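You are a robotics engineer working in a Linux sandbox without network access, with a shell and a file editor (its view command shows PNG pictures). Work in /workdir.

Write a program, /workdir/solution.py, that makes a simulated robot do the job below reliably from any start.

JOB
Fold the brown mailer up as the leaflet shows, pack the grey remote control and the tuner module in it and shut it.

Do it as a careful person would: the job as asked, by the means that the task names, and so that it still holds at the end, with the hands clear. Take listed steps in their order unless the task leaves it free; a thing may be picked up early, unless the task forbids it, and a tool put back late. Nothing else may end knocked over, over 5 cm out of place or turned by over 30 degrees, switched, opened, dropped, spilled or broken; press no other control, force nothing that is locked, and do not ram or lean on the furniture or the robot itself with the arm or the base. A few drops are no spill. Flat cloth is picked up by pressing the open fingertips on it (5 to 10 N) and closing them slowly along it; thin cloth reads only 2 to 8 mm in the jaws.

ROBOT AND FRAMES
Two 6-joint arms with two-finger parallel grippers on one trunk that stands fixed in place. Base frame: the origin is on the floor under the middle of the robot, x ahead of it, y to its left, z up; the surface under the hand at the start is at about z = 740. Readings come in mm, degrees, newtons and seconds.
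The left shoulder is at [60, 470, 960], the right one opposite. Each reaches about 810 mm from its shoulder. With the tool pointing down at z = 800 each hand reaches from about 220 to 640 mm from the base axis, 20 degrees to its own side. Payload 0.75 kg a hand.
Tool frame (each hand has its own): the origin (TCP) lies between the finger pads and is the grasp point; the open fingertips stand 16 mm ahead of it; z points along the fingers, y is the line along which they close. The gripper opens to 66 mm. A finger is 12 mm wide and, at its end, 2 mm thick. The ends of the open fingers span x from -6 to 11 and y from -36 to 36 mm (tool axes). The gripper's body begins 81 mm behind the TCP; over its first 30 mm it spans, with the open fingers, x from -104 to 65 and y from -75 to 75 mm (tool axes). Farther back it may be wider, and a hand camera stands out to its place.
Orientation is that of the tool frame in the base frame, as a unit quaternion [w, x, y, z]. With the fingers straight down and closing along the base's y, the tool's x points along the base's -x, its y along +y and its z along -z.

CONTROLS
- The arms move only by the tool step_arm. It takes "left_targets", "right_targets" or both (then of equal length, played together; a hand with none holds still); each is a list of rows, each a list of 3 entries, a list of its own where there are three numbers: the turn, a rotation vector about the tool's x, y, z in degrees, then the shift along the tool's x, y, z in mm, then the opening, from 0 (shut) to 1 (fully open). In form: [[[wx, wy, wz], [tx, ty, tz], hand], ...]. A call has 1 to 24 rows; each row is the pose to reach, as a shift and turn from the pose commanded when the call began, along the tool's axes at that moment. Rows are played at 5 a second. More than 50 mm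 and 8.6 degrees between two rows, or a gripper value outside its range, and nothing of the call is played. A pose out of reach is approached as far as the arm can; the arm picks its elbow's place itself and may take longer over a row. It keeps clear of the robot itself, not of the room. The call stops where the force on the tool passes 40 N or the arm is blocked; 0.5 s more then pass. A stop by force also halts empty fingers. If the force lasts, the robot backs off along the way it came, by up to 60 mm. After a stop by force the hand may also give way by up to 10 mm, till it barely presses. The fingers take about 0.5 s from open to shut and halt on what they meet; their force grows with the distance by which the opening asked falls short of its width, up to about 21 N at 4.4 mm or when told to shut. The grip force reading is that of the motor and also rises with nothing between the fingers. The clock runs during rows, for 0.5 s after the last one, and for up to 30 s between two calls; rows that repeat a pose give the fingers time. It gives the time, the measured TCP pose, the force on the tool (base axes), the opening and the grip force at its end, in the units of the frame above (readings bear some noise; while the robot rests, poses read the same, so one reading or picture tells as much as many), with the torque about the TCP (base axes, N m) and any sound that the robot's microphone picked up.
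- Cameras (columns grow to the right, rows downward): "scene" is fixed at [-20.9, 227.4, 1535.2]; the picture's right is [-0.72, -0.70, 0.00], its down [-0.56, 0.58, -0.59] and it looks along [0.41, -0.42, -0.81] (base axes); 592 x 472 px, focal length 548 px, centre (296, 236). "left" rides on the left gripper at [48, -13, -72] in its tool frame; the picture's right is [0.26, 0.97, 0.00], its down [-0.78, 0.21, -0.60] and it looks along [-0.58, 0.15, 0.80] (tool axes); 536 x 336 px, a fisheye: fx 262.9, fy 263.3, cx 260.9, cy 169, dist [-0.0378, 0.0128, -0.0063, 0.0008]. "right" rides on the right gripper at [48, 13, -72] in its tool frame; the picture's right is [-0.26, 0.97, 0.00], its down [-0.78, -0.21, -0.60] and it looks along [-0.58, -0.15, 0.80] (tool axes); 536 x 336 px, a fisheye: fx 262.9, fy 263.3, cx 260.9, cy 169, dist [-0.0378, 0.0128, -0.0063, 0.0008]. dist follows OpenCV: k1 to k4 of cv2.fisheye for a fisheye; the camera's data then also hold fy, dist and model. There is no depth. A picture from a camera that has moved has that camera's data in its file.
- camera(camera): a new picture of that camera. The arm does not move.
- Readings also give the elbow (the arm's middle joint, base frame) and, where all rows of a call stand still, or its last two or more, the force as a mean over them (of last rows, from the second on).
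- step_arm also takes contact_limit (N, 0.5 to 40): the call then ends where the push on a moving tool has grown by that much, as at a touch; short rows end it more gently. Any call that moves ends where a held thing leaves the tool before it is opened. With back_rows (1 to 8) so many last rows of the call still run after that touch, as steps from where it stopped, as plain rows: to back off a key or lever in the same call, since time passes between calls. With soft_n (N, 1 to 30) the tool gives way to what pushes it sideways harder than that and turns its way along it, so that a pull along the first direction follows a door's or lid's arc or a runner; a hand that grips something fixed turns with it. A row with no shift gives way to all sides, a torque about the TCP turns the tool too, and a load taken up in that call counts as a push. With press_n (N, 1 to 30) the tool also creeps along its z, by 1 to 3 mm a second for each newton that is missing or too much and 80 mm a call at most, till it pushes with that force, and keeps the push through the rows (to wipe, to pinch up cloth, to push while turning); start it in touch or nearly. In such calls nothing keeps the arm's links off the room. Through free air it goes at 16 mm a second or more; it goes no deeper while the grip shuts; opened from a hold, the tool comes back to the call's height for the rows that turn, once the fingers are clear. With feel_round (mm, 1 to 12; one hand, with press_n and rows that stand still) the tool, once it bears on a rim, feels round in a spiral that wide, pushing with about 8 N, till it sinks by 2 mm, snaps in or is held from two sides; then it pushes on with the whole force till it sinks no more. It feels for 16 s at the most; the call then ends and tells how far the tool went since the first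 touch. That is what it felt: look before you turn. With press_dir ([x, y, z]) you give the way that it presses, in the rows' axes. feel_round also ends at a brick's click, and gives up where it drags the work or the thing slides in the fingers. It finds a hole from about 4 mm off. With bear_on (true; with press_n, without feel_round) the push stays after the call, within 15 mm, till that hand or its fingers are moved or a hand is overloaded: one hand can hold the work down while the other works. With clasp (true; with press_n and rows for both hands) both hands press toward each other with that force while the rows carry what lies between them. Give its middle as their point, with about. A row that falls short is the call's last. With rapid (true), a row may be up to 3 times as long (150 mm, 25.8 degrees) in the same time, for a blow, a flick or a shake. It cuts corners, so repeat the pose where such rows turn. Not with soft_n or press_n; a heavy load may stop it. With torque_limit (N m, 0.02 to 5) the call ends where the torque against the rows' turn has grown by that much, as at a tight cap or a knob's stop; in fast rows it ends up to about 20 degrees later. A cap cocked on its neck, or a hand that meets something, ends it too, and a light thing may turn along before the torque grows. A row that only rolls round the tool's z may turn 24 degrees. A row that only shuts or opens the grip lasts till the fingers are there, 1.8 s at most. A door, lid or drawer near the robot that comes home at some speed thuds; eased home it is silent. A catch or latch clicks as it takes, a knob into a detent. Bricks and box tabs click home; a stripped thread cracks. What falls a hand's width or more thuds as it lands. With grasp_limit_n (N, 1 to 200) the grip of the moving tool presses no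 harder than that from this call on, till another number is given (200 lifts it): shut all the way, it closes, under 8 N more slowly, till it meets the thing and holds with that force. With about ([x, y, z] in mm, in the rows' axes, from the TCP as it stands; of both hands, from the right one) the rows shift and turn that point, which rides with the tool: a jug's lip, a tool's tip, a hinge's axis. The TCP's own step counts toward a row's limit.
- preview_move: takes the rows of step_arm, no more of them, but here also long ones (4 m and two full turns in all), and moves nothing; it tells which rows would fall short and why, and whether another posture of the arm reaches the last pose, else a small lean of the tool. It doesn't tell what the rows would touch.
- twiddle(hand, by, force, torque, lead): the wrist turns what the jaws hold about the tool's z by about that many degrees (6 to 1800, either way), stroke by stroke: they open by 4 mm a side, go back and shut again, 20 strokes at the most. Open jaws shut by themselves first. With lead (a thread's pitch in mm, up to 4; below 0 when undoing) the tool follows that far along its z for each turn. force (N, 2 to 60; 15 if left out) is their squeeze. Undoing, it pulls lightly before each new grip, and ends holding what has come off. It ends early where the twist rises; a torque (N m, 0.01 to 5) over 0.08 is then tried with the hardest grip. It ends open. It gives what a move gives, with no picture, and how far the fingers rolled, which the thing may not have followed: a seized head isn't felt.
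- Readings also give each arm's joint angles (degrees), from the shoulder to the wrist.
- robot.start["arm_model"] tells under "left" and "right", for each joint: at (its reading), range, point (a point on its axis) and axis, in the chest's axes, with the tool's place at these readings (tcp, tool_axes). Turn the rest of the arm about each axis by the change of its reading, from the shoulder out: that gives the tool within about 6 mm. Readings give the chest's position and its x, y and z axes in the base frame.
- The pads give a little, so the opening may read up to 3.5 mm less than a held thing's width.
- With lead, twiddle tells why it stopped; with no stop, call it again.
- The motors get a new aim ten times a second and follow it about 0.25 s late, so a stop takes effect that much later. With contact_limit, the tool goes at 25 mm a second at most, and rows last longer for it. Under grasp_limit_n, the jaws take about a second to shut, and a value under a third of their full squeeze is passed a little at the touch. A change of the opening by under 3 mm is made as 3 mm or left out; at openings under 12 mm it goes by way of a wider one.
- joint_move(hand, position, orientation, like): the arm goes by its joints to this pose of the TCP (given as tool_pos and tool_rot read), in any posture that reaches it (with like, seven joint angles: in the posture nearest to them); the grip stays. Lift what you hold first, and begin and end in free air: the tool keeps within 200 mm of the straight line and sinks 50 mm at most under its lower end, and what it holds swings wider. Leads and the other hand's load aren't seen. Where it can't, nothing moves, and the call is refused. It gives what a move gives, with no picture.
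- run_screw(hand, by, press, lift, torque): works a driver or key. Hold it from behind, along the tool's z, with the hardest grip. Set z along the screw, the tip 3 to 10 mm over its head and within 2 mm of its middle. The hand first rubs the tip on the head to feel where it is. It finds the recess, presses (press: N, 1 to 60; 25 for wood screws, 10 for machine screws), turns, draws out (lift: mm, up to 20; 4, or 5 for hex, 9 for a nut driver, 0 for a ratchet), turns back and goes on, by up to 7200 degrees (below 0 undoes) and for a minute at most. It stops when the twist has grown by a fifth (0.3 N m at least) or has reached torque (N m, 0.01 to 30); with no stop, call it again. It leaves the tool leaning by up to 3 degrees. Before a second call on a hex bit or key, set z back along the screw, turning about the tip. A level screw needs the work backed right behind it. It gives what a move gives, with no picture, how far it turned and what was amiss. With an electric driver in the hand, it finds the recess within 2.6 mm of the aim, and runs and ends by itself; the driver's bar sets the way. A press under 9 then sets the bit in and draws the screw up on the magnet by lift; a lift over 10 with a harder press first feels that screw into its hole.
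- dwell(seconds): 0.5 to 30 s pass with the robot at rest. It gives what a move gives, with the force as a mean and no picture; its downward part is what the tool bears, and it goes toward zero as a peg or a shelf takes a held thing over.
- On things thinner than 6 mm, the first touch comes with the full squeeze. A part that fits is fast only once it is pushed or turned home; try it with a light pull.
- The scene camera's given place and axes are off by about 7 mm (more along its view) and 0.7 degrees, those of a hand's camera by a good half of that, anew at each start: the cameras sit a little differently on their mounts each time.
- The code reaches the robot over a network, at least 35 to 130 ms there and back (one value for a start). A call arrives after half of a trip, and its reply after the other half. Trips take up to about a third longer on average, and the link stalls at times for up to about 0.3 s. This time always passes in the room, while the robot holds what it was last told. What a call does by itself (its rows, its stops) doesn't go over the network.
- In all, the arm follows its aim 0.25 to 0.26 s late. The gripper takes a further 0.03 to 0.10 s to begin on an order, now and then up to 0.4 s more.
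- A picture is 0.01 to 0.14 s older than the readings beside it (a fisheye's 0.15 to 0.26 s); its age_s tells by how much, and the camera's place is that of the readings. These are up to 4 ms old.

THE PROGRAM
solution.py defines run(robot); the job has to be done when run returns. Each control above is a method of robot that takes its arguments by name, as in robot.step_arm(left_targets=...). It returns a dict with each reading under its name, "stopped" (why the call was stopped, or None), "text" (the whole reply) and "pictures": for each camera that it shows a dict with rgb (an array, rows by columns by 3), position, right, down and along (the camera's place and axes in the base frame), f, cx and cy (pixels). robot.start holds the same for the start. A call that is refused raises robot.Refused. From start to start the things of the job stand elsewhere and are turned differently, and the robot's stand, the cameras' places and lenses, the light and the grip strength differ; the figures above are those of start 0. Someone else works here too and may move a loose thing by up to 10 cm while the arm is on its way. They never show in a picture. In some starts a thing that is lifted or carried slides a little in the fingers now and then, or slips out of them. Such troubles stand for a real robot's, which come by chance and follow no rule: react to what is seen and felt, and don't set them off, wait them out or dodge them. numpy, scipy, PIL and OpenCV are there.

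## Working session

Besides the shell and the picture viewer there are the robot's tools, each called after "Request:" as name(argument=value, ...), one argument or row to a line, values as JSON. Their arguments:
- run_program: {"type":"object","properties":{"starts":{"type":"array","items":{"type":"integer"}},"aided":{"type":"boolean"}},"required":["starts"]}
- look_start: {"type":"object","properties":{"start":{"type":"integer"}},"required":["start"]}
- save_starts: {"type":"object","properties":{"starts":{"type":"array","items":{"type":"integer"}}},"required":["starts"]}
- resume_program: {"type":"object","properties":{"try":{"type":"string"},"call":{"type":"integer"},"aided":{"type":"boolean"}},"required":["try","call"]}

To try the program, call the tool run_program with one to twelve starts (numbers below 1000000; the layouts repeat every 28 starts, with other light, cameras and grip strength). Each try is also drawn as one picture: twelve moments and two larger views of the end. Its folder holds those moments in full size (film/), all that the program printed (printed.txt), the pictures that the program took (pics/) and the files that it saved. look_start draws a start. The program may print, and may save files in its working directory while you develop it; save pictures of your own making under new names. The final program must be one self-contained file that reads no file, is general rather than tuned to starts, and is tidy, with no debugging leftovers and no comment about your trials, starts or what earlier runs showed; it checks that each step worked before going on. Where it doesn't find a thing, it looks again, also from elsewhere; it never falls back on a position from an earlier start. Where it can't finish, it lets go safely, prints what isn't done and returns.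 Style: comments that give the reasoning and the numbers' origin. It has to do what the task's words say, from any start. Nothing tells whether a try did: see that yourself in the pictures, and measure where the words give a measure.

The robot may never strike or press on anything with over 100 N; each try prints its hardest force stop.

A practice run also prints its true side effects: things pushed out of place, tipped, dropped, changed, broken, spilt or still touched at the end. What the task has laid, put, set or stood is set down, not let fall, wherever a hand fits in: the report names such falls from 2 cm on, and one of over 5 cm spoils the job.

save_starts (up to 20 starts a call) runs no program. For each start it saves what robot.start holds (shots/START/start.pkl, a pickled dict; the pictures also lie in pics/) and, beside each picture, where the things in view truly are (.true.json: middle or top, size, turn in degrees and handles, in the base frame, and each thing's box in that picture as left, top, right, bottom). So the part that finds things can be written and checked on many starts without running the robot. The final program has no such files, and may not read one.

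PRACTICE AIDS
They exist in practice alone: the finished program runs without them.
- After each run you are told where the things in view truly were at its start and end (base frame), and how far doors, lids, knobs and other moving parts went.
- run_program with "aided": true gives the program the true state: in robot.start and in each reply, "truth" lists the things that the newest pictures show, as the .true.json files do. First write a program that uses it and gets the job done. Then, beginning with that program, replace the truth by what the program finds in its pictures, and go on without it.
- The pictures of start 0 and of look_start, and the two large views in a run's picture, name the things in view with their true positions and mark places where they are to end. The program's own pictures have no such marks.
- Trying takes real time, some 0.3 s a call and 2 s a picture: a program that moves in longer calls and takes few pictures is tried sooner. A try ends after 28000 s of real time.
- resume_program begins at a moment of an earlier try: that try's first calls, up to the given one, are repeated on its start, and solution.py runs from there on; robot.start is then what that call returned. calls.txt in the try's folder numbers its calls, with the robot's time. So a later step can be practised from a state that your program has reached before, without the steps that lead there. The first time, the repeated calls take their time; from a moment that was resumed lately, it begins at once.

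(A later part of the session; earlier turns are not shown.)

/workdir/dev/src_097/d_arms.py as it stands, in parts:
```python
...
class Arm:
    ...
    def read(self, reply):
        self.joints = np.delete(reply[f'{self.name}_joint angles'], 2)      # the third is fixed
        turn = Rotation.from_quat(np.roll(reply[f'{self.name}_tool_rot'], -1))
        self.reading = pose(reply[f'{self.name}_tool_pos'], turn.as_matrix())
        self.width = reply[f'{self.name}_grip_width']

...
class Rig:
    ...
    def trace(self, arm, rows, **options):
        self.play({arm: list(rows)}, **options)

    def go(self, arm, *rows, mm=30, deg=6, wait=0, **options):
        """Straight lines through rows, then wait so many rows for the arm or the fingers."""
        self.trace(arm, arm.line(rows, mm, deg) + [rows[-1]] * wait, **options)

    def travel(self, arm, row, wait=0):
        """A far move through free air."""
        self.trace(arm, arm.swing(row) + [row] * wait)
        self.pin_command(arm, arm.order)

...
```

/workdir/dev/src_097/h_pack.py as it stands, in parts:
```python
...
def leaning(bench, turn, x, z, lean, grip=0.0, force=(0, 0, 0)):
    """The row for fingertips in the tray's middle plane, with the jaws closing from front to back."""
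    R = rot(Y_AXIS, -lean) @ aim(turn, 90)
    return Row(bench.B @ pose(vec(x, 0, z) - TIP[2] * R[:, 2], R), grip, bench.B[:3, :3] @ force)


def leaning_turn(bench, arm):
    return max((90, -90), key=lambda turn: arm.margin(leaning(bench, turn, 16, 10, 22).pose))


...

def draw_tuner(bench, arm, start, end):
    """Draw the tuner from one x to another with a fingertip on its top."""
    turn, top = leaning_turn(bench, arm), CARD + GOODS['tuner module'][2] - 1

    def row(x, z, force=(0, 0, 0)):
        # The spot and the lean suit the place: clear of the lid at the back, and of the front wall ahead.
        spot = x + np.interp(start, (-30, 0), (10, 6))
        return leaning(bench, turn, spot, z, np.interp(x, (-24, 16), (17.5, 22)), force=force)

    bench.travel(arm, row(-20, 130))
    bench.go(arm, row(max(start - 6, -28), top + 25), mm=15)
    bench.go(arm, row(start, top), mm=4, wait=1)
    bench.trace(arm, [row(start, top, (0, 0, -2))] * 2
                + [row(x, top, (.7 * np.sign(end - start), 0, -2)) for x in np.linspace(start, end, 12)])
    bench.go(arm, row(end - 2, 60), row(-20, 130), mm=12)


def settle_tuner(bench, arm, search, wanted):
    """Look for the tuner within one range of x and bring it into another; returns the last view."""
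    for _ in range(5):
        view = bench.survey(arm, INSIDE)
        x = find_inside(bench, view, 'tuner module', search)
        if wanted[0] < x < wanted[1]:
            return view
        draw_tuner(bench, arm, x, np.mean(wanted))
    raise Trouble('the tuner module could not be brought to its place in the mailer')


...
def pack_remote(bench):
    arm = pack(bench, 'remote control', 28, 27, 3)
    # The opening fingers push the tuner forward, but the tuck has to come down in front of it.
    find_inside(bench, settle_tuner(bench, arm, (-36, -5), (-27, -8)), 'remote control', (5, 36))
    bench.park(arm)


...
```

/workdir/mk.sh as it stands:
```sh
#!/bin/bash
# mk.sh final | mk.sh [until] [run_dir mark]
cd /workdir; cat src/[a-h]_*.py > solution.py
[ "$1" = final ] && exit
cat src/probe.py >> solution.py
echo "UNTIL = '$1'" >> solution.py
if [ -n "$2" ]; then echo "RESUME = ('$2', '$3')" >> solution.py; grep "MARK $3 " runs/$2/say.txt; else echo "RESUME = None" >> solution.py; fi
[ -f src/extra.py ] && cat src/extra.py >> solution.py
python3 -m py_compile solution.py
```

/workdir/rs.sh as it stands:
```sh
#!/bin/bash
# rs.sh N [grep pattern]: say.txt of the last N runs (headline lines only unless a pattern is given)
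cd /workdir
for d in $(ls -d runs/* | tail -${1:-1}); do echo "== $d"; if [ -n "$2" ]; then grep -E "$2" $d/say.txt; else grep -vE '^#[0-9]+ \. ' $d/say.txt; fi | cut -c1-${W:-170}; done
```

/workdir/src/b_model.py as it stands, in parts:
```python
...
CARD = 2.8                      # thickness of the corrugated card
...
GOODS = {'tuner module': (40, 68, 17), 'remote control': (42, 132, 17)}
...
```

```bash
cd /workdir && for r in 095_start30 095_start38 099_start43; do echo == $r; grep -E "settle_tuner|BLOCK|draw_tuner:1[12]|MARK pack|MARK fold_left" runs/$r/say.txt | sed -n '/MARK fold_left/,$p' | cut -c1-110 | sed 's/SURVEY settle_tuner:3//; s/off.*//' | (if [ $r = 099_start43 ]; then sed -n '/MARK pack_tuner/,$p'; else cat; fi); done
```

```text
== 095_start30
#308 MARK fold_left t 677.0 real 355 
#313 BLOCK _fit_block:3 n163 s0.90 e0.19 [520. 325.  -1.] 
#315 BLOCK _fit_block:3 n165 s0.94 e0.17 [519. 327.  -0.] 
#325 . settle_tuner:3 l [-34.6  91.2 187.1] e [ 0  1 -3] F [  6 -10   1] w 65.8 o 2 
#326  l True n333 s0.87 e0.25 B [371. -10.   3.] 
#326 BLOCK _fit_block:3 n160 s0.92 e0.32 [392. -14.   2.] 
#329 . draw_tuner:11 l [27.3 -1.1 21.1] e [ 0 -3  2] F [-4  5  2] w 0.0 o 1 
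#330 . draw_tuner:12 l [-17.3   0.8  20.2] e [ 0 -1  1] F [  6 -10   0] w 0.0 o 2 
#332 . settle_tuner:3 l [-34.8  90.7 188.8] e [ 0  1 -1] F [ 4 -8  0] w 66.0 o 1 
#333  l True n322 s0.86 e0.22 B [370.  -9.   3.] 
#333 BLOCK _fit_block:3 n177 s0.95 e0.24 [348. -12.   3.] 
#334 MARK pack_tuner t 724.8 real 376 
#339 BLOCK _fit_block:3 n301 s0.93 e0.33 [ 530. -307.  141.] 
#341 BLOCK _fit_block:3 n182 s0.94 e0.23 [ 529. -308.  141.] 
#351 . settle_tuner:3 r [-34.7  89.4 187.6] e [ 0 -1 -2] F [ 6 -7 -1] w 66.0 o 2 
#352  r True n378 s0.96 e0.18 B [370. -10.   4.] 
#352 BLOCK _fit_block:3 n217 s0.98 e0.19 [343. -12.   3.] 
#355 . draw_tuner:11 r [-17.    2.9  20.5] e [0 1 2] F [-4  6  8] w 0.0 o 2 
#356 . draw_tuner:12 r [-5.7  0.1 20.5] e [ 2 -2  2] F [-3  4  4] w 0.0 o 0 
#358 . settle_tuner:3 r [-34.   91.  189.5] e [1 1 0] F [ 7 -8  0] w 66.0 o 1 
#359  r True n389 s0.95 e0.19 B [370. -11.   4.] 
#359 BLOCK _fit_block:3 n203 s0.95 e0.20 [348. -10.   3.] 
#359 BLOCK _fit_block:3 n260 s0.97 e0.19 [402.  -1.   4.] 
#360 MARK pack_remote t 771.9 real 393 
== 095_start38
#315 MARK fold_left t 674.9 real 359 
#320 BLOCK _fit_block:3 n214 s0.93 e0.20 [495. 266.   6.] 
#322 BLOCK _fit_block:3 n164 s0.94 e0.16 [495. 265.   6.] 
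#333 . settle_tuner:3 l [-34.6  91.9 187.1] e [ 0  2 -3] F [ 3 -5 -1] w 66.0 o 0 
#334  l True n316 s0.92 e0.15 B [372. -10.   0.] 
#334 BLOCK _fit_block:3 n162 s0.94 e0.25 [393. -13.  -0.] 
#337 . draw_tuner:11 l [27.2 -0.5 22.1] e [ 0 -3  3] F [-4  9  4] w 0.0 o 1 
#338 . draw_tuner:12 l [-16.2   2.   20.5] e [1 0 2] F [ 6 -9  1] w 0.0 o 1 
#340 . settle_tuner:3 l [-34.7  91.3 186.2] e [ 0  1 -4] F [  6 -10  -1] w 66.0 o 0 
#341  l True n320 s0.92 e0.14 B [371. -10.   1.] 
#341 BLOCK _fit_block:3 n186 s0.97 e0.19 [349. -11.   1.] 
#342 MARK pack_tuner t 730.6 real 383 
#347 BLOCK _fit_block:3 n293 s0.95 e0.31 [ 368. -352.   88.] 
#349 BLOCK _fit_block:3 n168 s0.97 e0.34 [ 366. -352.   88.] 
#359 . settle_tuner:3 r [-33.5  91.  187.3] e [ 2  1 -3] F [ 5 -9 -1] w 66.0 o 2 
#360  r True n301 s0.97 e0.28 B [372. -10.   1.] 
#360 BLOCK _fit_block:3 n222 s0.97 e0.14 [345.  -8.   0.] 
#363 . draw_tuner:11 r [-16.7   3.5  20.3] e [1 1 1] F [-3  4  5] w 0.0 o 2 
#364 . draw_tuner:12 r [-6.   1.7 20.4] e [2 0 2] F [-5  8  5] w 0.0 o 1 
#366 . settle_tuner:3 r [-36.   90.6 187.6] e [-1  1 -2] F [ 7 -7 -1] w 66.0 o 1 
#367  r True n320 s0.98 e0.30 B [373. -10.   1.] 
#367 BLOCK _fit_block:3 n199 s0.97 e0.23 [354.  -6.   0.] 
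#367 BLOCK _fit_block:3 n261 s0.97 e0.27 [404.  -3.   1.] 
#368 MARK pack_remote t 779.5 real 401 
== 099_start43
#547 MARK pack_tuner t 1244.0 real 429 
#552 BLOCK _fit_block:3 n258 s0.95 e0.24 [ 452. -402.    9.] 
#554 BLOCK _fit_block:3 n178 s0.95 e0.25 [ 450. -398.    9.] 
#565 . settle_tuner:3 r [-35.1  89.4 189.4] e [ 0 -1 -1] F [ 6 -7 -1] w 66.1 o 0 
#566  r True n312 s0.95 e0.17 B [362.  -3.   3.] 
#566 BLOCK _fit_block:3 n216 s0.96 e0.17 [334.  -4.   4.] 
#569 . draw_tuner:11 r [-16.4   4.1  21.2] e [1 2 2] F [-4  6  8] w 0.0 o 1 
#570 . draw_tuner:12 r [-6.1  0.9 21.7] e [ 2 -1  3] F [-5  7  6] w 0.0 o 0 
#572 . settle_tuner:3 r [-33.   92.  186.8] e [ 2  2 -3] F [ 6 -8 -1] w 65.5 o 0 
#573  r True n306 s0.98 e0.20 B [361.  -3.   3.] 
#573 BLOCK _fit_block:3 n213 s0.97 e0.17 [336.  -4.   4.] 
#573 BLOCK _fit_block:3 n259 s0.97 e0.18 [393.   3.   2.] 
#574 MARK pack_remote t 1300.8 real 455 
```

```bash
cd /workdir && python3 - <<'EOF'
p='src/h_pack.py'; s=open(p).read()
a=s.index('def draw_tuner('); b=s.index('def settle_tuner(')
new='''def shift_tuner(bench, arm, start, end):
    """Move the tuner from one x to another: pushed from behind if the lid lets the hand, else drawn by its top."""
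    turn, top = leaning_turn(bench, arm), CARD + GOODS['tuner module'][2]

    def row(x, z, force=(0, 0, 0)):
        # The lean keeps the hand clear of the lid at the back, and the fingers of the front wall ahead.
        return leaning(bench, turn, x, z, np.interp(x, (-18, 27), (15, 26)), force=force)

    if end < start < -5:
        # The slanting finger meets the tuner's upper edge with its tip 28 mm from the middle.
        start, end, z, force = start + 33, end + 28, top - 6, (0, 0, 0)
    else:
        spot = 12 if start < end else 6
        start, end, z, force = start + spot, end + spot, top - 1, (.7 * np.sign(end - start), 0, -3)
    bench.travel(arm, row(-12, 130))
    bench.go(arm, row(max(start - 6, -18), z + 25), mm=15)
    bench.go(arm, row(start, z), mm=4, wait=1)
    bench.trace(arm, [row(x, z, force) for x in (start, *np.linspace(start, end, 12))])
    bench.go(arm, row(end - 2, 60), row(-12, 130), mm=12)


'''
s=s[:a]+new+s[b:]
s=s.replace("draw_tuner(bench","shift_tuner(bench").replace("(-36, -5), (-27, -8))","(-36, -5), (-29, -8))")
open(p,'w').write(s)
EOF
./mk.sh; sed -i 's/^XS=.*/XS=[21,-8,-21,-33,-18,25,25]/' dry2.py; UNTIL=pack_remote python3 dry2.py pack_tuner 376 -10 0;  UNTIL=pack_remote python3 dry2.py pack_tuner 355 -10 3; ./mk.sh pack_remote 095_start43 tilt_front
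```

```text
   pick:7 ['pack_tuner'] wide:-12
   pick:12 ['pack_tuner'] wide:-8
ok
49 calls 107.6 s
   pick:7 ['pack_tuner'] wide:-12
   pick:12 ['pack_tuner'] wide:-8
ok
49 calls 107.6 s
#225 MARK tilt_front t 502.4 real 256 
```

Request:
resume_program(
  try="095_start43",
  call=225,
  aided=true,
)

```text
start 43: the program ran to its end; ended at 885 s after 165 calls; force stops 0; side effects: none; picture: runs/100_start43/film.png
truly, at the start (base frame, mm): brown mailer middle [327.0, -54.0, 741.0], turned -61.0 degrees; grey remote control middle [447.0, -406.0, 749.0], turned -172.0 degrees; brown mailer inside top [330.0, -52.0, 743.0], turned -61.0 degrees; tuner module middle [463.0, 268.0, 748.0], turned -93.0 degrees; brown mailer right inner wall middle [419.0, -222.0, 741.0], turned to 0.0 degrees (shut 90.0, open 0.0); brown mailer right wall top middle [403.0, -193.0, 741.0], turned to 0.0 degrees (shut 90.0, open 0.0); brown mailer right front ear middle [307.0, -196.0, 741.0], turned to -0.0 degrees (shut 90.0, open 0.0); brown mailer right outer wall middle [386.0, -163.0, 741.0], turned to -0.0 degrees (shut 90.0, open 0.0); brown mailer right back ear middle [457.0, -114.0, 741.0], turned to 0.0 degrees (shut 90.0, open 0.0); brown mailer left outer wall middle [267.0, 55.0, 741.0], turned to -0.0 degrees (shut 90.0, open 0.0); brown mailer left wall top middle [251.0, 84.0, 741.0], turned to 0.0 degrees (shut 90.0, open 0.0); brown mailer left inner wall middle [235.0, 113.0, 741.0], turned to 0.0 degrees (shut 90.0, open 0.0); brown mailer left back ear middle [347.0, 88.0, 741.0], turned to 0.0 degrees (shut 90.0, open 0.0); brown mailer front wall middle [251.0, -96.0, 741.0], turned to 0.0 degrees (shut 90.0, open 0.0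); brown mailer left front ear middle [196.0, 5.0, 741.0], turned to -0.0 degrees (shut 90.0, open 0.0); brown mailer back wall middle [403.0, -12.0, 741.0], turned to -0.0 degrees (shut 90.0, open 0.0)
truly, at the end (base frame, mm): brown mailer middle [370.0, -14.0, 741.0], turned -90.0 degrees; grey remote control middle [401.0, -10.0, 752.0], turned 1.0 degrees; brown mailer inside top [374.0, -14.0, 743.0], turned -90.0 degrees; tuner module middle [343.0, -21.0, 751.0], turned -180.0 degrees; lens brush middle [325.0, 377.0, 789.0], turned -90.0 degrees; air blower middle [400.0, 377.0, 796.0], turned -90.0 degrees; swab tube middle [475.0, 377.0, 785.0], turned -90.0 degrees; brown mailer right lid wing middle [429.0, -118.0, 858.0], turned to 0.0 degrees (shut 90.0, open 0.0); brown mailer left lid wing middle [428.0, 91.0, 858.0], turned to 0.1 degrees (shut 90.0, open 0.0); brown mailer right wall top middle [370.0, -104.0, 803.0], turned to 87.6 degrees (shut 90.0, open 0.0); screen cleaner middle [550.0, 377.0, 792.0], turned -90.0 degrees; brown mailer right outer wall middle [370.0, -107.0, 772.0], turned to 89.5 degrees (shut 90.0, open 0.0); brown mailer right front ear middle [339.0, -104.0, 771.0], turned to 89.5 degrees (shut 90.0, open 0.0); brown mailer left wall top middle [370.0, 77.0, 803.0], turned to 89.1 degrees (shut 90.0, open 0.0); brown mailer right inner wall middle [370.0, -100.0, 773.0], turned to 91.7 degrees (shut 90.0, open 0.0); brown mailer tuck flap middle [429.0, -14.0, 939.0], turned to 0.6 degrees (shut 90.0, open 0.0)
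truly, parts that move: brown mailer right inner wall turns from 90 (shut) to 0 (open) degrees: 0 at the start, 0 to 109.6 on the way, 91.7 at the end; brown mailer right wall top turns from 90 (shut) to 0 (open) degrees: 0 at the start, 0 to 89.9 on the way, 87.6 at the end; brown mailer right front ear turns from 90 (shut) to 0 (open) degrees: -0 at the start, -0 to 90 on the way, 89.5 at the end; brown mailer right outer wall turns from 90 (shut) to 0 (open) degrees: -0 at the start, -0.1 to 90.4 on the way, 89.5 at the end; brown mailer right back ear turns from 90 (shut) to 0 (open) degrees: 0 at the start, 0 to 90 on the way, 89.5 at the end; brown mailer left outer wall turns from 90 (shut) to 0 (open) degrees: -0 at the start, -0 to 90.4 on the way, 89.5 at the end; brown mailer left wall top turns from 90 (shut) to 0 (open) degrees: 0 at the start, 0 to 89.2 on the way, 89.1 at the end; brown mailer left inner wall turns from 90 (shut) to 0 (open) degrees: 0 at the start, 0 to 110.8 on the way, 90.2 at the end
ok
```

```bash
cd /workdir && W=130 ./rs.sh 1 "steer|seat_tabs:[45]|HEARD|STOP|TROUBLE|MARK|shift_tuner:1[67]|BLOCK|SURVEY (lock|settle)"
```

```text
== runs/100_start43
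#272 . steer_tips:1 r [-21.2  88.5  34.6] e [ 1 -2  2] F [ 7 -7 -3] w 10.9 o 19 rfear=90 rbear=90 rout=90 rtop=70 rinn=108
#273 . seat_tabs:5 r [-21.4  89.5  34.2] e [ 1 -1  2] F [-5  6  2] w 9.0 o 20 rinn=110
#274 HEARD click, click
#278 SURVEY lock_side:16 r True n318 s0.93 e0.29 B [389. -13.   2.] off [2.7 1.1 0.2] rfear=82/90 rbear=82/90 rout=89/90 rtop=47/8
#288 MARK fold_right t 661.0 real 64 
#313 . steer_tips:1 l [-19.4  90.9  33.4] e [3 0 1] F [ 7 -8 -3] w 9.8 o 22 lfear=90 lbear=90 lout=90 ltop=69 linn=111
#314 . seat_tabs:5 l [-19.9  91.6  33.2] e [2 1 1] F [-4  8  1] w 8.7 o 21 ltop=78 linn=102
#315 HEARD click, click
#319 SURVEY lock_side:16 l True n258 s0.79 e0.21 B [388. -11.   2.] off [3.2 3.2 0. ] lfear=82/90 lout=89/90 ltop=47/81 linn=36/99
#330 MARK fold_left t 765.1 real 114 
#335 BLOCK _fit_block:3 n163 s0.91 e0.22 [460. 271.  87.] off [-2.8  3.1 -0.2]
#337 BLOCK _fit_block:3 n169 s0.96 e0.20 [458. 272.  87.] off [-4.6  3.8  0.3]
#348 SURVEY settle_tuner:3 l True n271 s0.89 e0.22 B [372. -11.   0.] off [2.6 2.6 0.2] lfear=84/90 rfear=82/90 rbear=83/90
#348 BLOCK _fit_block:3 n160 s0.92 e0.24 [391. -13.   1.] off [ 3.   6.8 -0.2]
#351 . shift_tuner:16 l [26.3  3.6 20.1] e [1 2 1] F [-4  8  3] w 0.0 o 1 
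#352 . shift_tuner:17 l [-18.3   3.5  19.6] e [-1  1  1] F [ 4 -3  2] w 0.0 o 0 
#355 SURVEY settle_tuner:3 l True n270 s0.89 e0.20 B [370. -12.   0.] off [1.4 2.5 0.3] lfear=84/90 rfear=82/90 rbear=83/90
#355 BLOCK _fit_block:3 n173 s0.96 e0.19 [361. -15.   2.] off [1.5 6.  0.2]
#358 . shift_tuner:16 l [23.4  4.  13.1] e [ 0  2 -1] F [-4  8  3] w 0.0 o 1 
#359 . shift_tuner:17 l [ 6.9  4.6 12.3] e [ 2  3 -2] F [ 4 -6 -4] w 0.0 o 1 
#362 SURVEY settle_tuner:3 l True n280 s0.87 e0.17 B [371. -12.   0.] off [1.6 2.4 0.3] lfear=84/90 rfear=82/90 rbear=83/90 rtop=9
#362 BLOCK _fit_block:3 n216 s0.96 e0.22 [345. -15.   3.] off [ 1.5  5.1 -0.1]
#363 MARK pack_tuner t 829.5 real 134 
#368 BLOCK _fit_block:3 n260 s0.96 e0.24 [ 452. -402.    9.] off [4.8 3.9 0.7]
#370 BLOCK _fit_block:3 n178 s0.95 e0.14 [ 451. -399.    9.] off [3.9 7.5 0.7]
#382 SURVEY settle_tuner:3 r True n322 s0.98 e0.21 B [373. -11.   0.] off [2.7 3.  0.5] lfear=84/90 rfear=84/90 rbear=84/90 rtop=9
#382 BLOCK _fit_block:3 n206 s0.88 e0.19 [340. -10.   0.] off [ 1.4 11.5  0.2]
#385 . shift_tuner:16 r [-20.7   0.9  22.4] e [ 0 -1  4] F [ 1 -1  5] w 0.0 o 1 
#386 . shift_tuner:17 r [-3.8  0.7 21.9] e [ 3 -1  3] F [-2  2  5] w 0.0 o 0 
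#389 SURVEY settle_tuner:3 r True n299 s0.98 e0.16 B [373. -11.   0.] off [2.8 2.6 0.5] lfear=84/90 rbear=84/90 rtop=93/88
#389 BLOCK _fit_block:3 n216 s0.98 e0.13 [346. -10.   1.] off [ 3.2 11.2  0.5]
#389 BLOCK _fit_block:3 n255 s0.96 e0.14 [404.  -7.   1.] off [3.4 3.1 0.4]
#390 MARK pack_remote t 884.9 real 152 
```

```bash
cd /workdir && cp -r src dev/src_100 && ./mk.sh
```

```text
(no output)
```

Request:
run_program(
  starts=[36,56,46,48,52,57],
  aided=true,
)

```text
start 36: the program ran to its end; ended at 1118 s after 512 calls; force stops 0; side effects: none; picture: runs/101_start36/film.png
truly, at the start (base frame, mm): brown mailer middle [372.0, -133.0, 741.0], turned -59.0 degrees; grey remote control middle [409.0, -410.0, 749.0], turned 88.0 degrees; brown mailer inside top [375.0, -131.0, 743.0], turned -59.0 degrees; tuner module middle [347.0, 184.0, 748.0], turned -135.0 degrees; brown mailer left back ear middle [386.0, 10.0, 741.0], turned to 0.0 degrees (shut 90.0, open 0.0); brown mailer left outer wall middle [308.0, -27.0, 741.0], turned to -0.0 degrees (shut 90.0, open 0.0); brown mailer left wall top middle [290.0, 2.0, 741.0], turned to 0.0 degrees (shut 90.0, open 0.0); brown mailer left inner wall middle [273.0, 31.0, 741.0], turned to 0.0 degrees (shut 90.0, open 0.0); brown mailer left lid wing middle [466.0, 46.0, 741.0], turned to 0.0 degrees (shut 90.0, open 0.0); brown mailer back wall middle [447.0, -88.0, 741.0], turned to -0.0 degrees (shut 90.0, open 0.0); brown mailer left front ear middle [239.0, -79.0, 741.0], turned to -0.0 degrees (shut 90.0, open 0.0); brown mailer lid middle [519.0, -43.0, 741.0], turned to -0.0 degrees (shut 90.0, open 0.0); brown mailer front wall middle [298.0, -178.0, 741.0], turned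 to 0.0 degrees (shut 90.0, open 0.0); brown mailer right inner wall middle [471.0, -296.0, 741.0], turned to 0.0 degrees (shut 90.0, open 0.0); brown mailer right wall top middle [454.0, -268.0, 741.0], turned to 0.0 degrees (shut 90.0, open 0.0); brown mailer right front ear middle [358.0, -275.0, 741.0], turned to -0.0 degrees (shut 90.0, open 0.0)
truly, at the end (base frame, mm): brown mailer middle [361.0, -38.0, 741.0], turned -89.0 degrees; grey remote control middle [391.0, -27.0, 752.0], turned -178.0 degrees; brown mailer inside top [365.0, -38.0, 743.0], turned -89.0 degrees; tuner module middle [343.0, -46.0, 751.0], turned -179.0 degrees; lens brush middle [375.0, 327.0, 789.0], turned -90.0 degrees; air blower middle [450.0, 327.0, 796.0], turned -90.0 degrees; brown mailer right wall top middle [363.0, -128.0, 803.0], turned to 88.1 degrees (shut 90.0, open 0.0); swab tube middle [525.0, 327.0, 785.0], turned -90.0 degrees; brown mailer right outer wall middle [363.0, -131.0, 772.0], turned to 89.5 degrees (shut 90.0, open 0.0); brown mailer right inner wall middle [363.0, -124.0, 773.0], turned to 91.3 degrees (shut 90.0, open 0.0); brown mailer right lid wing middle [364.0, -119.0, 778.0], turned to 92.4 degrees (shut 90.0, open 0.0); brown mailer left wall top middle [359.0, 53.0, 802.0], turned to 92.5 degrees (shut 90.0, open 0.0); screen cleaner middle [600.0, 327.0, 792.0], turned -90.0 degrees; caddy middle [480.0, 483.0, 754.0], turned -90.0 degrees; brown mailer lid middle [361.0, -38.0, 800.0], turned to 91.2 degrees (shut 90.0, open 0.0); brown mailer left outer wall middle [359.0, 56.0, 772.0], turned to 89.6 degrees (shut 90.0, open 0.0)
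truly, parts that move: brown mailer left back ear turns from 90 (shut) to 0 (open) degrees: 0 at the start, 0 to 155.9 on the way, 89.5 at the end; brown mailer left outer wall turns from 90 (shut) to 0 (open) degrees: -0 at the start, -0.1 to 90.4 on the way, 89.6 at the end; brown mailer left wall top turns from 90 (shut) to 0 (open) degrees: 0 at the start, -0.2 to 93.1 on the way, 92.5 at the end; brown mailer left inner wall turns from 90 (shut) to 0 (open) degrees: 0 at the start, -0.2 to 109.7 on the way, 86.8 at the end; brown mailer left lid wing turns from 90 (shut) to 0 (open) degrees: 0 at the start, 0 to 172 on the way, 93.1 at the end; brown mailer back wall turns from 90 (shut) to 0 (open) degrees: -0 at the start, -0 to 91.3 on the way, 91.3 at the end; brown mailer left front ear turns from 90 (shut) to 0 (open) degrees: -0 at the start, -0 to 158.9 on the way, 89.5 at the end; brown mailer lid turns from 90 (shut) to 0 (open) degrees: -0 at the start, -3.6 to 91.2 on the way, 91.2 at the end
ok

start 56: the program ran to its end; ended at 1074 s after 494 calls; force stops 0; side effects: none; picture: runs/101_start56/film.png
truly, at the start (base frame, mm): brown mailer middle [361.0, -106.0, 741.0], turned -63.0 degrees; grey remote control middle [426.0, -423.0, 749.0], turned -47.0 degrees; brown mailer inside top [365.0, -104.0, 743.0], turned -63.0 degrees; tuner module middle [397.0, 141.0, 748.0], turned -163.0 degrees; brown mailer right inner wall middle [447.0, -276.0, 741.0], turned to 0.0 degrees (shut 90.0, open 0.0); brown mailer right wall top middle [432.0, -247.0, 741.0], turned to 0.0 degrees (shut 90.0, open 0.0); brown mailer right outer wall middle [417.0, -217.0, 741.0], turned to -0.0 degrees (shut 90.0, open 0.0);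 brown mailer right front ear middle [337.0, -247.0, 741.0], turned to -0.0 degrees (shut 90.0, open 0.0); brown mailer left back ear middle [386.0, 35.0, 741.0], turned to 0.0 degrees (shut 90.0, open 0.0); brown mailer left wall top middle [290.0, 35.0, 741.0], turned to 0.0 degrees (shut 90.0, open 0.0); brown mailer left outer wall middle [305.0, 5.0, 741.0], turned to -0.0 degrees (shut 90.0, open 0.0); brown mailer left inner wall middle [275.0, 65.0, 741.0], turned to 0.0 degrees (shut 90.0, open 0.0); brown mailer left lid wing middle [469.0, 65.0, 741.0], turned to 0.0 degrees (shut 90.0, open 0.0); brown mailer right back ear middle [490.0, -170.0, 741.0], turned to 0.0 degrees (shut 90.0, open 0.0); brown mailer back wall middle [439.0, -67.0, 741.0], turned to -0.0 degrees (shut 90.0, open 0.0); brown mailer left front ear middle [233.0, -42.0, 741.0], turned to -0.0 degrees (shut 90.0, open 0.0)
truly, at the end (base frame, mm): brown mailer middle [363.0, -41.0, 741.0], turned -90.0 degrees; grey remote control middle [396.0, -35.0, 752.0], turned 1.0 degrees; brown mailer inside top [367.0, -41.0, 743.0], turned -90.0 degrees; tuner module middle [334.0, -46.0, 751.0], turned 179.0 degrees; lens brush middle [325.0, 327.0, 789.0], turned -90.0 degrees; air blower middle [400.0, 327.0, 796.0], turned -90.0 degrees; swab tube middle [475.0, 327.0, 785.0], turned -90.0 degrees; brown mailer right wall top middle [363.0, -131.0, 803.0], turned to 88.8 degrees (shut 90.0, open 0.0); brown mailer right outer wall middle [363.0, -135.0, 772.0], turned to 89.5 degrees (shut 90.0, open 0.0); screen cleaner middle [550.0, 327.0, 792.0], turned -90.0 degrees; brown mailer right inner wall middle [363.0, -128.0, 773.0], turned to 90.6 degrees (shut 90.0, open 0.0);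 brown mailer right lid wing middle [363.0, -122.0, 778.0], turned to 93.2 degrees (shut 90.0, open 0.0); caddy middle [430.0, 483.0, 754.0], turned -90.0 degrees; brown mailer left wall top middle [364.0, 49.0, 802.0], turned to 94.0 degrees (shut 90.0, open 0.0); brown mailer lid middle [364.0, -41.0, 800.0], turned to 91.2 degrees (shut 90.0, open 0.0); brown mailer left outer wall middle [364.0, 52.0, 772.0], turned to 89.6 degrees (shut 90.0, open 0.0)
truly, parts that move: brown mailer right inner wall turns from 90 (shut) to 0 (open) degrees: 0 at the start, -0.2 to 110 on the way, 90.6 at the end; brown mailer right wall top turns from 90 (shut) to 0 (open) degrees: 0 at the start, 0 to 90.7 on the way, 88.8 at the end; brown mailer right outer wall turns from 90 (shut) to 0 (open) degrees: -0 at the start, -0.1 to 90.3 on the way, 89.5 at the end; brown mailer right front ear turns from 90 (shut) to 0 (open) degrees: -0 at the start, -0 to 160.2 on the way, 89.5 at the end; brown mailer left back ear turns from 90 (shut) to 0 (open) degrees: 0 at the start, 0 to 158.5 on the way, 89.5 at the end; brown mailer left wall top turns from 90 (shut) to 0 (open) degrees: 0 at the start, -0.1 to 94.8 on the way, 94 at the end; brown mailer left outer wall turns from 90 (shut) to 0 (open) degrees: -0 at the start, -0.1 to 90.4 on the way, 89.6 at the end; brown mailer left inner wall turns from 90 (shut) to 0 (open) degrees: 0 at the start, -0.3 to 109.4 on the way, 85.3 at the end
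ok

start 46: the program ran to its end; ended at 1042 s after 489 calls; force stops 0; side effects: none; picture: runs/101_start46/film.png
truly, at the start (base frame, mm): brown mailer middle [395.0, -142.0, 741.0], turned -91.0 degrees; grey remote control middle [502.0, -474.0, 749.0], turned -30.0 degrees; brown mailer inside top [399.0, -142.0, 743.0], turned -91.0 degrees; tuner module middle [518.0, 158.0, 748.0], turned 179.0 degrees; brown mailer right front ear middle [308.0, -256.0, 741.0], turned to -0.0 degrees (shut 90.0, open 0.0); brown mailer right outer wall middle [394.0, -266.0, 741.0], turned to -0.0 degrees (shut 90.0, open 0.0); brown mailer right wall top middle [393.0, -300.0, 741.0], turned to 0.0 degrees (shut 90.0, open 0.0); brown mailer left wall top middle [398.0, 16.0, 741.0], turned to 0.0 degrees (shut 90.0, open 0.0); brown mailer left outer wall middle [397.0, -18.0, 741.0], turned to -0.0 degrees (shut 90.0, open 0.0); brown mailer left front ear middle [311.0, -26.0, 741.0], turned to -0.0 degrees (shut 90.0, open 0.0); brown mailer left inner wall middle [398.0, 49.0, 741.0], turned to 0.0 degrees (shut 90.0, open 0.0); brown mailer right inner wall middle [393.0, -333.0, 741.0], turned to 0.0 degrees (shut 90.0, open 0.0); brown mailer front wall middle [309.0, -141.0, 741.0], turned to 0.0 degrees (shut 90.0, open 0.0); brown mailer right back ear middle [479.0, -258.0, 741.0], turned to 0.0 degrees (shut 90.0, open 0.0); brown mailer left back ear middle [483.0, -28.0, 741.0], turned to 0.0 degrees (shut 90.0, open 0.0); brown mailer back wall middle [483.0, -143.0, 741.0], turned to -0.0 degrees (shut 90.0, open 0.0)
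truly, at the end (base frame, mm): brown mailer middle [359.0, -42.0, 741.0], turned -91.0 degrees; grey remote control middle [388.0, -33.0, 752.0], turned -1.0 degrees; brown mailer inside top [363.0, -42.0, 743.0], turned -91.0 degrees; tuner module middle [328.0, -53.0, 751.0], turned 180.0 degrees; lens brush middle [375.0, 327.0, 789.0], turned -90.0 degrees; air blower middle [450.0, 327.0, 796.0], turned -90.0 degrees; brown mailer right wall top middle [358.0, -133.0, 802.0], turned to 90.4 degrees (shut 90.0, open 0.0); swab tube middle [525.0, 327.0, 785.0], turned -90.0 degrees; brown mailer right outer wall middle [358.0, -136.0, 772.0], turned to 89.5 degrees (shut 90.0, open 0.0); brown mailer right lid wing middle [359.0, -123.0, 778.0], turned to 93.2 degrees (shut 90.0, open 0.0); brown mailer right inner wall middle [358.0, -129.0, 772.0], turned to 88.9 degrees (shut 90.0, open 0.0); brown mailer left wall top middle [360.0, 48.0, 802.0], turned to 93.4 degrees (shut 90.0, open 0.0); screen cleaner middle [600.0, 327.0, 792.0], turned -90.0 degrees; caddy middle [480.0, 483.0, 754.0], turned -90.0 degrees; brown mailer lid middle [359.0, -42.0, 800.0], turned to 91.2 degrees (shut 90.0, open 0.0); brown mailer left outer wall middle [360.0, 51.0, 772.0], turned to 89.6 degrees (shut 90.0, open 0.0)
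truly, parts that move: brown mailer right front ear turns from 90 (shut) to 0 (open) degrees: -0 at the start, -0 to 160.9 on the way, 89.5 at the end; brown mailer right outer wall turns from 90 (shut) to 0 (open) degrees: -0 at the start, -0.1 to 90.4 on the way, 89.5 at the end; brown mailer right wall top turns from 90 (shut) to 0 (open) degrees: 0 at the start, 0 to 94.5 on the way, 90.4 at the end; brown mailer left wall top turns from 90 (shut) to 0 (open) degrees: 0 at the start, -0.1 to 94.7 on the way, 93.4 at the end; brown mailer left outer wall turns from 90 (shut) to 0 (open) degrees: -0 at the start, -0.1 to 90.4 on the way, 89.6 at the end; brown mailer left front ear turns from 90 (shut) to 0 (open) degrees: -0 at the start, -0.1 to 159.1 on the way, 89.5 at the end; brown mailer left inner wall turns from 90 (shut) to 0 (open) degrees: 0 at the start, -0.1 to 109.9 on the way, 85.9 at the end; brown mailer right inner wall turns from 90 (shut) to 0 (open) degrees: 0 at the start, -0.2 to 110.1 on the way, 88.9 at the end
ok

start 48: the program ran to its end; ended at 1299 s after 636 calls; force stops 0; side effects: none; picture: runs/101_start48/film.png
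truly, at the start (base frame, mm): brown mailer middle [378.0, -158.0, 741.0], turned -57.0 degrees; grey remote control middle [566.0, -400.0, 749.0], turned 11.0 degrees; brown mailer inside top [381.0, -156.0, 743.0], turned -57.0 degrees; tuner module middle [533.0, 161.0, 748.0], turned 36.0 degrees; brown mailer left back ear middle [387.0, -15.0, 741.0], turned to 0.0 degrees (shut 90.0, open 0.0); brown mailer left wall top middle [292.0, -26.0, 741.0], turned to 0.0 degrees (shut 90.0, open 0.0); brown mailer left outer wall middle [310.0, -54.0, 741.0], turned to -0.0 degrees (shut 90.0, open 0.0); brown mailer left inner wall middle [274.0, 2.0, 741.0], turned to 0.0 degrees (shut 90.0, open 0.0); brown mailer left lid wing middle [466.0, 24.0, 741.0], turned to 0.0 degrees (shut 90.0, open 0.0); brown mailer back wall middle [451.0, -111.0, 741.0], turned to -0.0 degrees (shut 90.0, open 0.0); brown mailer left front ear middle [243.0, -109.0, 741.0], turned to -0.0 degrees (shut 90.0, open 0.0); brown mailer lid middle [522.0, -64.0, 741.0], turned to -0.0 degrees (shut 90.0, open 0.0); brown mailer right inner wall middle [482.0, -318.0, 741.0], turned to 0.0 degrees (shut 90.0, open 0.0); brown mailer right wall top middle [464.0, -290.0, 741.0], turned to 0.0 degrees (shut 90.0, open 0.0); brown mailer front wall middle [305.0, -205.0, 741.0], turned to 0.0 degrees (shut 90.0, open 0.0); brown mailer right front ear middle [369.0, -301.0, 741.0], turned to -0.0 degrees (shut 90.0, open 0.0)
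truly, at the end (base frame, mm): brown mailer middle [451.0, -39.0, 741.0], turned -90.0 degrees; tuner module middle [417.0, -36.0, 751.0], turned 0.0 degrees; air blower middle [450.0, 327.0, 796.0], turned -90.0 degrees; swab tube middle [525.0, 327.0, 785.0], turned -90.0 degrees; brown mailer tuck flap middle [390.0, -39.0, 862.0], turned to 43.3 degrees (shut 90.0, open 0.0); screen cleaner middle [600.0, 327.0, 792.0], turned -90.0 degrees; caddy middle [480.0, 483.0, 754.0], turned -90.0 degrees; brown mailer left lid wing middle [449.0, 42.0, 816.0], turned to 92.9 degrees (shut 90.0, open 0.0); brown mailer lid middle [462.0, -39.0, 834.0], turned to 53.3 degrees (shut 90.0, open 0.0); brown mailer left wall top middle [452.0, 51.0, 802.0], turned to 91.4 degrees (shut 90.0, open 0.0); brown mailer left outer wall middle [452.0, 54.0, 772.0], turned to 89.6 degrees (shut 90.0, open 0.0); brown mailer front wall middle [395.0, -39.0, 772.0], turned to 90.9 degrees (shut 90.0, open 0.0)
truly, parts that move: brown mailer left back ear turns from 90 (shut) to 0 (open) degrees: 0 at the start, 0 to 159.3 on the way, 89.5 at the end; brown mailer left wall top turns from 90 (shut) to 0 (open) degrees: 0 at the start, 0 to 92.6 on the way, 91.4 at the end; brown mailer left outer wall turns from 90 (shut) to 0 (open) degrees: -0 at the start, -0 to 90.4 on the way, 89.6 at the end; brown mailer left inner wall turns from 90 (shut) to 0 (open) degrees: 0 at the start, 0 to 110.1 on the way, 87.9 at the end; brown mailer left lid wing turns from 90 (shut) to 0 (open) degrees: 0 at the start, 0 to 172 on the way, 92.9 at the end; brown mailer back wall turns from 90 (shut) to 0 (open) degrees: -0 at the start, -0 to 91.3 on the way, 91.2 at the end; brown mailer left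 front ear turns from 90 (shut) to 0 (open) degrees: -0 at the start, -0 to 161.2 on the way, 89.5 at the end; brown mailer lid turns from 90 (shut) to 0 (open) degrees: -0 at the start, -3.4 to 86.6 on the way, 53.3 at the end
1972', 'play:677', 'after_stop:704'] Slipped('stopped in row 1 (left hand): the held thing left the tool; the commanded pose is now the measured one')
#526 TROUBLE ['shut_lid:1840', 'check_lid:1828'] Trouble('the lid did not stay shut')
#561 TROUBLE ['shut_lid:1840', 'check_lid:1828'] Trouble('the lid did not stay shut')
#596 TROUBLE ['shut_lid:1840', 'check_lid:1828'] Trouble('the lid did not stay shut')
#631 TROUBLE ['shut_lid:1840', 'check_lid:1828'] Trouble('the lid did not stay shut')
#636 GAVE UP shut_lid the lid did not stay shut

start 52: the program ran to its end; ended at 1176 s after 570 calls; force stops 0; side effects: none; picture: runs/101_start52/film.png
truly, at the start (base frame, mm): brown mailer middle [350.0, -128.0, 741.0], turned -67.0 degrees; grey remote control middle [484.0, -343.0, 749.0], turned 114.0 degrees; brown mailer inside top [354.0, -127.0, 743.0], turned -67.0 degrees; tuner module middle [566.0, 190.0, 748.0], turned 25.0 degrees; brown mailer right inner wall middle [425.0, -304.0, 741.0], turned to 0.0 degrees (shut 90.0, open 0.0); brown mailer right wall top middle [412.0, -273.0, 741.0], turned to 0.0 degrees (shut 90.0, open 0.0); brown mailer right outer wall middle [399.0, -242.0, 741.0], turned to -0.0 degrees (shut 90.0, open 0.0); brown mailer right front ear middle [317.0, -268.0, 741.0], turned to -0.0 degrees (shut 90.0, open 0.0); brown mailer right back ear middle [474.0, -200.0, 741.0], turned to 0.0 degrees (shut 90.0, open 0.0); brown mailer right lid wing middle [551.0, -156.0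, 741.0], turned to 0.0 degrees (shut 90.0, open 0.0); caddy middle [430.0, 533.0, 754.0], turned -90.0 degrees; brown mailer front wall middle [271.0, -162.0, 741.0], turned to 0.0 degrees (shut 90.0, open 0.0); brown mailer back wall middle [430.0, -94.0, 741.0], turned to -0.0 degrees (shut 90.0, open 0.0); lens brush middle [325.0, 377.0, 789.0], turned -90.0 degrees; brown mailer lid middle [509.0, -60.0, 741.0], turned to -0.0 degrees (shut 90.0, open 0.0); air blower middle [400.0, 377.0, 796.0], turned -90.0 degrees
truly, at the end (base frame, mm): brown mailer middle [438.0, -8.0, 741.0], turned -91.0 degrees; grey remote control middle [463.0, 0.0, 752.0], turned 179.0 degrees; brown mailer inside top [442.0, -8.0, 743.0], turned -91.0 degrees; tuner module middle [412.0, -5.0, 751.0], turned 1.0 degrees; lens brush middle [325.0, 377.0, 789.0], turned -90.0 degrees; air blower middle [400.0, 377.0, 796.0], turned -90.0 degrees; swab tube middle [475.0, 377.0, 785.0], turned -90.0 degrees; screen cleaner middle [550.0, 377.0, 792.0], turned -90.0 degrees; brown mailer left lid wing middle [436.0, 74.0, 816.0], turned to 91.5 degrees (shut 90.0, open 0.0); brown mailer left wall top middle [440.0, 82.0, 803.0], turned to 88.2 degrees (shut 90.0, open 0.0); brown mailer right outer wall middle [436.0, -101.0, 772.0], turned to 89.6 degrees (shut 90.0, open 0.0); brown mailer left outer wall middle [440.0, 86.0, 772.0], turned to 89.6 degrees (shut 90.0, open 0.0); caddy middle [430.0, 533.0, 754.0], turned -90.0 degrees; brown mailer tuck flap middle [377.0, -7.0, 863.0], turned to 42.0 degrees (shut 90.0, open 0.0); brown mailer lid middle [449.0, -8.0, 834.0], turned to 53.3 degrees (shut 90.0, open 0.0); brown mailer front wall middle [382.0, -7.0, 772.0],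 turned to 90.7 degrees (shut 90.0, open 0.0)
truly, parts that move: brown mailer right inner wall turns from 90 (shut) to 0 (open) degrees: 0 at the start, -0.1 to 108.5 on the way, 88.3 at the end; brown mailer right wall top turns from 90 (shut) to 0 (open) degrees: 0 at the start, 0 to 94.6 on the way, 91 at the end; brown mailer right outer wall turns from 90 (shut) to 0 (open) degrees: -0 at the start, -0 to 90.4 on the way, 89.6 at the end; brown mailer right front ear turns from 90 (shut) to 0 (open) degrees: -0 at the start, -0 to 162.3 on the way, 89.5 at the end; brown mailer right back ear turns from 90 (shut) to 0 (open) degrees: 0 at the start, 0 to 158.3 on the way, 89.5 at the end; brown mailer right lid wing turns from 90 (shut) to 0 (open) degrees: 0 at the start, -2 to 172 on the way, 92.1 at the end; brown mailer front wall turns from 90 (shut) to 0 (open) degrees: 0 at the start, 0 to 91.9 on the way, 90.7 at the end; brown mailer back wall turns from 90 (shut) to 0 (open) degrees: -0 at the start, -0 to 91.3 on the way, 91.2 at the end
#460 TROUBLE ['shut_lid:1840', 'check_lid:1828'] Trouble('the lid did not stay shut')
#495 TROUBLE ['shut_lid:1840', 'check_lid:1828'] Trouble('the lid did not stay shut')
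#530 TROUBLE ['shut_lid:1840', 'check_lid:1828'] Trouble('the lid did not stay shut')
#565 TROUBLE ['shut_lid:1840', 'check_lid:1828'] Trouble('the lid did not stay shut')
#570 GAVE UP shut_lid the lid did not stay shut

start 57: the program ran to its end; ended at 1074 s after 491 calls; force stops 0; side effects: none; picture: runs/101_start57/film.png
truly, at the start (base frame, mm): brown mailer middle [330.0, 71.0, 741.0], turned -116.0 degrees; grey remote control middle [354.0, -310.0, 749.0], turned -173.0 degrees; brown mailer inside top [333.0, 69.0, 743.0], turned -116.0 degrees; tuner module middle [609.0, 356.0, 748.0], turned -167.0 degrees; brown mailer left inner wall middle [414.0, 242.0, 741.0], turned to 0.0 degrees (shut 90.0, open 0.0); brown mailer left wall top middle [399.0, 212.0, 741.0], turned to 0.0 degrees (shut 90.0, open 0.0); brown mailer left outer wall middle [384.0, 182.0, 741.0], turned to -0.0 degrees (shut 90.0, open 0.0); brown mailer right back ear middle [356.0, -70.0, 741.0], turned to 0.0 degrees (shut 90.0, open 0.0); brown mailer left front ear middle [304.0, 212.0, 741.0], turned to -0.0 degrees (shut 90.0, open 0.0); brown mailer right outer wall middle [275.0, -41.0, 741.0], turned to -0.0 degrees (shut 90.0, open 0.0); brown mailer right wall top middle [260.0, -71.0, 741.0], turned to 0.0 degrees (shut 90.0, open 0.0); brown mailer right lid wing middle [439.0, -99.0, 741.0], turned to 0.0 degrees (shut 90.0, open 0.0); brown mailer right inner wall middle [246.0, -101.0, 741.0], turned to 0.0 degrees (shut 90.0, open 0.0); brown mailer left back ear middle [457.0, 136.0, 741.0], turned to 0.0 degrees (shut 90.0, open 0.0); brown mailer back wall middle [408.0, 32.0, 741.0], turned to -0.0 degrees (shut 90.0, open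 0.0); brown mailer lid middle [485.0, -5.0, 741.0], turned to -0.0 degrees (shut 90.0, open 0.0)
truly, at the end (base frame, mm): brown mailer middle [360.0, 4.0, 741.0], turned -90.0 degrees; grey remote control middle [389.0, 7.0, 752.0], turned -1.0 degrees; brown mailer inside top [364.0, 4.0, 743.0], turned -90.0 degrees; tuner module middle [329.0, -9.0, 751.0], turned 179.0 degrees; brown mailer right wall top middle [359.0, -87.0, 803.0], turned to 87.7 degrees (shut 90.0, open 0.0); brown mailer left wall top middle [360.0, 94.0, 802.0], turned to 90.9 degrees (shut 90.0, open 0.0); brown mailer right outer wall middle [359.0, -90.0, 772.0], turned to 89.5 degrees (shut 90.0, open 0.0); brown mailer left outer wall middle [360.0, 97.0, 772.0], turned to 89.6 degrees (shut 90.0, open 0.0); brown mailer right inner wall middle [359.0, -83.0, 773.0], turned to 91.6 degrees (shut 90.0, open 0.0); brown mailer left inner wall middle [360.0, 90.0, 772.0], turned to 88.4 degrees (shut 90.0, open 0.0); brown mailer left lid wing middle [360.0, 85.0, 778.0], turned to 92.1 degrees (shut 90.0, open 0.0); brown mailer right lid wing middle [360.0, -77.0, 778.0], turned to 93.9 degrees (shut 90.0, open 0.0); brown mailer lid middle [360.0, 4.0, 800.0], turned to 91.2 degrees (shut 90.0, open 0.0); brown mailer front wall middle [303.0, 4.0, 772.0], turned to 89.2 degrees (shut 90.0, open 0.0); brown mailer tuck flap middle [306.0, 4.0, 771.0], turned to 88.4 degrees (shut 90.0, open 0.0); brown mailer back wall middle [415.0, 3.0, 772.0], turned to 91.2 degrees (shut 90.0, open 0.0)
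truly, parts that move: brown mailer left inner wall turns from 90 (shut) to 0 (open) degrees: 0 at the start, 0 to 107.5 on the way, 88.4 at the end; brown mailer left wall top turns from 90 (shut) to 0 (open) degrees: 0 at the start, -0.5 to 92.9 on the way, 90.9 at the end; brown mailer left outer wall turns from 90 (shut) to 0 (open) degrees: -0 at the start, -0.1 to 90.4 on the way, 89.6 at the end; brown mailer right back ear turns from 90 (shut) to 0 (open) degrees: 0 at the start, 0 to 156 on the way, 89.5 at the end; brown mailer left front ear turns from 90 (shut) to 0 (open) degrees: -0 at the start, -0 to 160.3 on the way, 89.5 at the end; brown mailer right outer wall turns from 90 (shut) to 0 (open) degrees: -0 at the start, -0.3 to 90.3 on the way, 89.5 at the end; brown mailer right wall top turns from 90 (shut) to 0 (open) degrees: 0 at the start, 0 to 90.1 on the way, 87.7 at the end; brown mailer right lid wing turns from 90 (shut) to 0 (open) degrees: 0 at the start, -1.3 to 172 on the way, 93.9 at the end
ok
```

```bash
cd /workdir; W=170 ./rs.sh 6 "STOP|TROUBLE|GAVE|FAIL|REACH|MARK shut|SURVEY check_lid|SPOT"
```

```text
== runs/101_start36
#35 SPOT tuner module [540. 211.]
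#505 SURVEY check_lid:3 r True n212 s0.87 e0.11 B [358. -37.   1.] off [-3.7 -0.3 -0.4] lid=77/91 tuck=60/88 lfear=82/90 rfear=82/90
#511 SURVEY check_lid:3 r True n209 s0.87 e0.10 B [358. -38.   1.] off [-3.1 -0.4 -0.2] lid=77/91 tuck=60/88 lfear=82/90 rfear=82/90
#512 MARK shut_lid t 1118.2 real 448 
== runs/101_start46
#35 SPOT tuner module [549. 199.]
#482 SURVEY check_lid:3 r True n198 s0.87 e0.12 B [363. -41.  -0.] off [3.5 1.5 0.6] lid=80/91 tuck=60/88 lfear=84/90 rfear=83/90
#488 SURVEY check_lid:3 r True n223 s0.86 e0.13 B [361. -43.  -0.] off [ 2.1 -0.9  0.7] lid=75/91 tuck=60/88 lfear=84/90 rfear=82/90
#489 MARK shut_lid t 1042.1 real 424 
== runs/101_start48
#41 SPOT remote control [ 564. -425.]
#52 SPOT tuner module [552. 196.]
#60 STOP stopped in row 1 (left hand): the held thing left the tool; the commanded pose i
#61 TROUBLE ['make_room:1143', 'bring_blank:1131', 'clear_table:1097', 'move_good:1051', 'set_down:1027', 'carry:1019', 'trace:725', 'play:1972', 'play:677', 'after_stop:
#92 SPOT tuner module [552. 196.]
#526 SURVEY check_lid:3 r True n242 s0.99 e0.15 B [376. -37.  -0.] off [-0.5  1.  -0.4] front=82/91 lid=51/51 tuck=60/42 lfear=82/90
#526 TROUBLE ['shut_lid:1840', 'check_lid:1828'] Trouble('the lid did not stay shut')
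#561 SURVEY check_lid:3 r True n227 s1.00 e0.15 B [400. -36.  -1.] off [-0.7  1.   0. ] front=84/91 lid=52/52 tuck=58/42 lfear=83/90
#561 TROUBLE ['shut_lid:1840', 'check_lid:1828'] Trouble('the lid did not stay shut')
#596 SURVEY check_lid:3 r True n227 s0.99 e0.20 B [425. -34.  -0.] off [-0.8  4.   0.6] front=85/91 lid=53/53 tuck=58/42 lfear=82/90 rbear=84/90
#596 TROUBLE ['shut_lid:1840', 'check_lid:1828'] Trouble('the lid did not stay shut')
#631 SURVEY check_lid:3 r True n235 s0.99 e0.18 B [451. -36.  -1.] off [ 0.3  2.8 -0.5] front=82/91 lid=53/53 tuck=58/43 lfear=82/90 rbear=84/90
#631 TROUBLE ['shut_lid:1840', 'check_lid:1828'] Trouble('the lid did not stay shut')
#636 GAVE UP shut_lid the lid did not stay shut
== runs/101_start52
#35 SPOT remote control [ 513. -416.]
#460 SURVEY check_lid:3 r True n230 s1.00 e0.16 B [372.  -2.   0.] off [6.7 2.8 0.2] front=83/90 lid=50/51 tuck=60/40 lfear=82/90 rfear=81/90 rbear=84/90
#460 TROUBLE ['shut_lid:1840', 'check_lid:1828'] Trouble('the lid did not stay shut')
#495 SURVEY check_lid:3 r True n243 s1.00 e0.17 B [397.  -3.  -0.] off [ 7.   2.4 -0.2] front=84/91 lid=52/52 tuck=59/40 lfear=83/90 rfear=82/90 rbear=84/90
#495 TROUBLE ['shut_lid:1840', 'check_lid:1828'] Trouble('the lid did not stay shut')
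#530 SURVEY check_lid:3 r True n237 s0.99 e0.16 B [422.  -3.  -1.] off [8.  3.5 0.5] front=85/91 lid=53/53 tuck=57/40 lfear=83/90 rfear=82/90 rbear=84/90
#530 TROUBLE ['shut_lid:1840', 'check_lid:1828'] Trouble('the lid did not stay shut')
#565 SURVEY check_lid:3 r True n224 s0.99 e0.17 B [445.  -5.  -1.] off [6.9 3.3 0.2] front=84/91 lid=53/53 tuck=58/42 lfear=82/90 rfear=82/90
#565 TROUBLE ['shut_lid:1840', 'check_lid:1828'] Trouble('the lid did not stay shut')
#570 GAVE UP shut_lid the lid did not stay shut
== runs/101_start56
#35 SPOT tuner module [516. 211.]
#487 SURVEY check_lid:3 r True n200 s0.87 e0.13 B [359. -41.  -0.] off [-4.1  0.3 -0.4] lid=78/91 tuck=60/88 lfear=84/90 rfear=84/90 rbear=84/90
#493 SURVEY check_lid:3 r True n209 s0.87 e0.14 B [359. -42.  -0.] off [-4.  -0.8 -0.4] lid=78/91 tuck=60/88 lfear=84/90 rbear=84/90
#494 MARK shut_lid t 1074.3 real 435 
== runs/101_start57
#39 SPOT remote control [ 351. -374.]
#285 STOP stopped in row 14 (right hand): the held thing left the tool; the commanded pose
#484 SURVEY check_lid:3 r True n255 s0.99 e0.18 B [362.  -1.  -1.] off [ 1.5 -5.4 -0.8] lid=103/91 tuck=71/88 lfear=84/90 rfear=83/90 rtop=93/88
#490 SURVEY check_lid:3 r True n230 s0.87 e0.17 B [361.  -3.  -1.] off [ 0.6 -6.7 -0.7] lid=80/91 tuck=60/88 lfear=84/90 rfear=82/90 rtop=93/88
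#491 MARK shut_lid t 1074.4 real 441 
```

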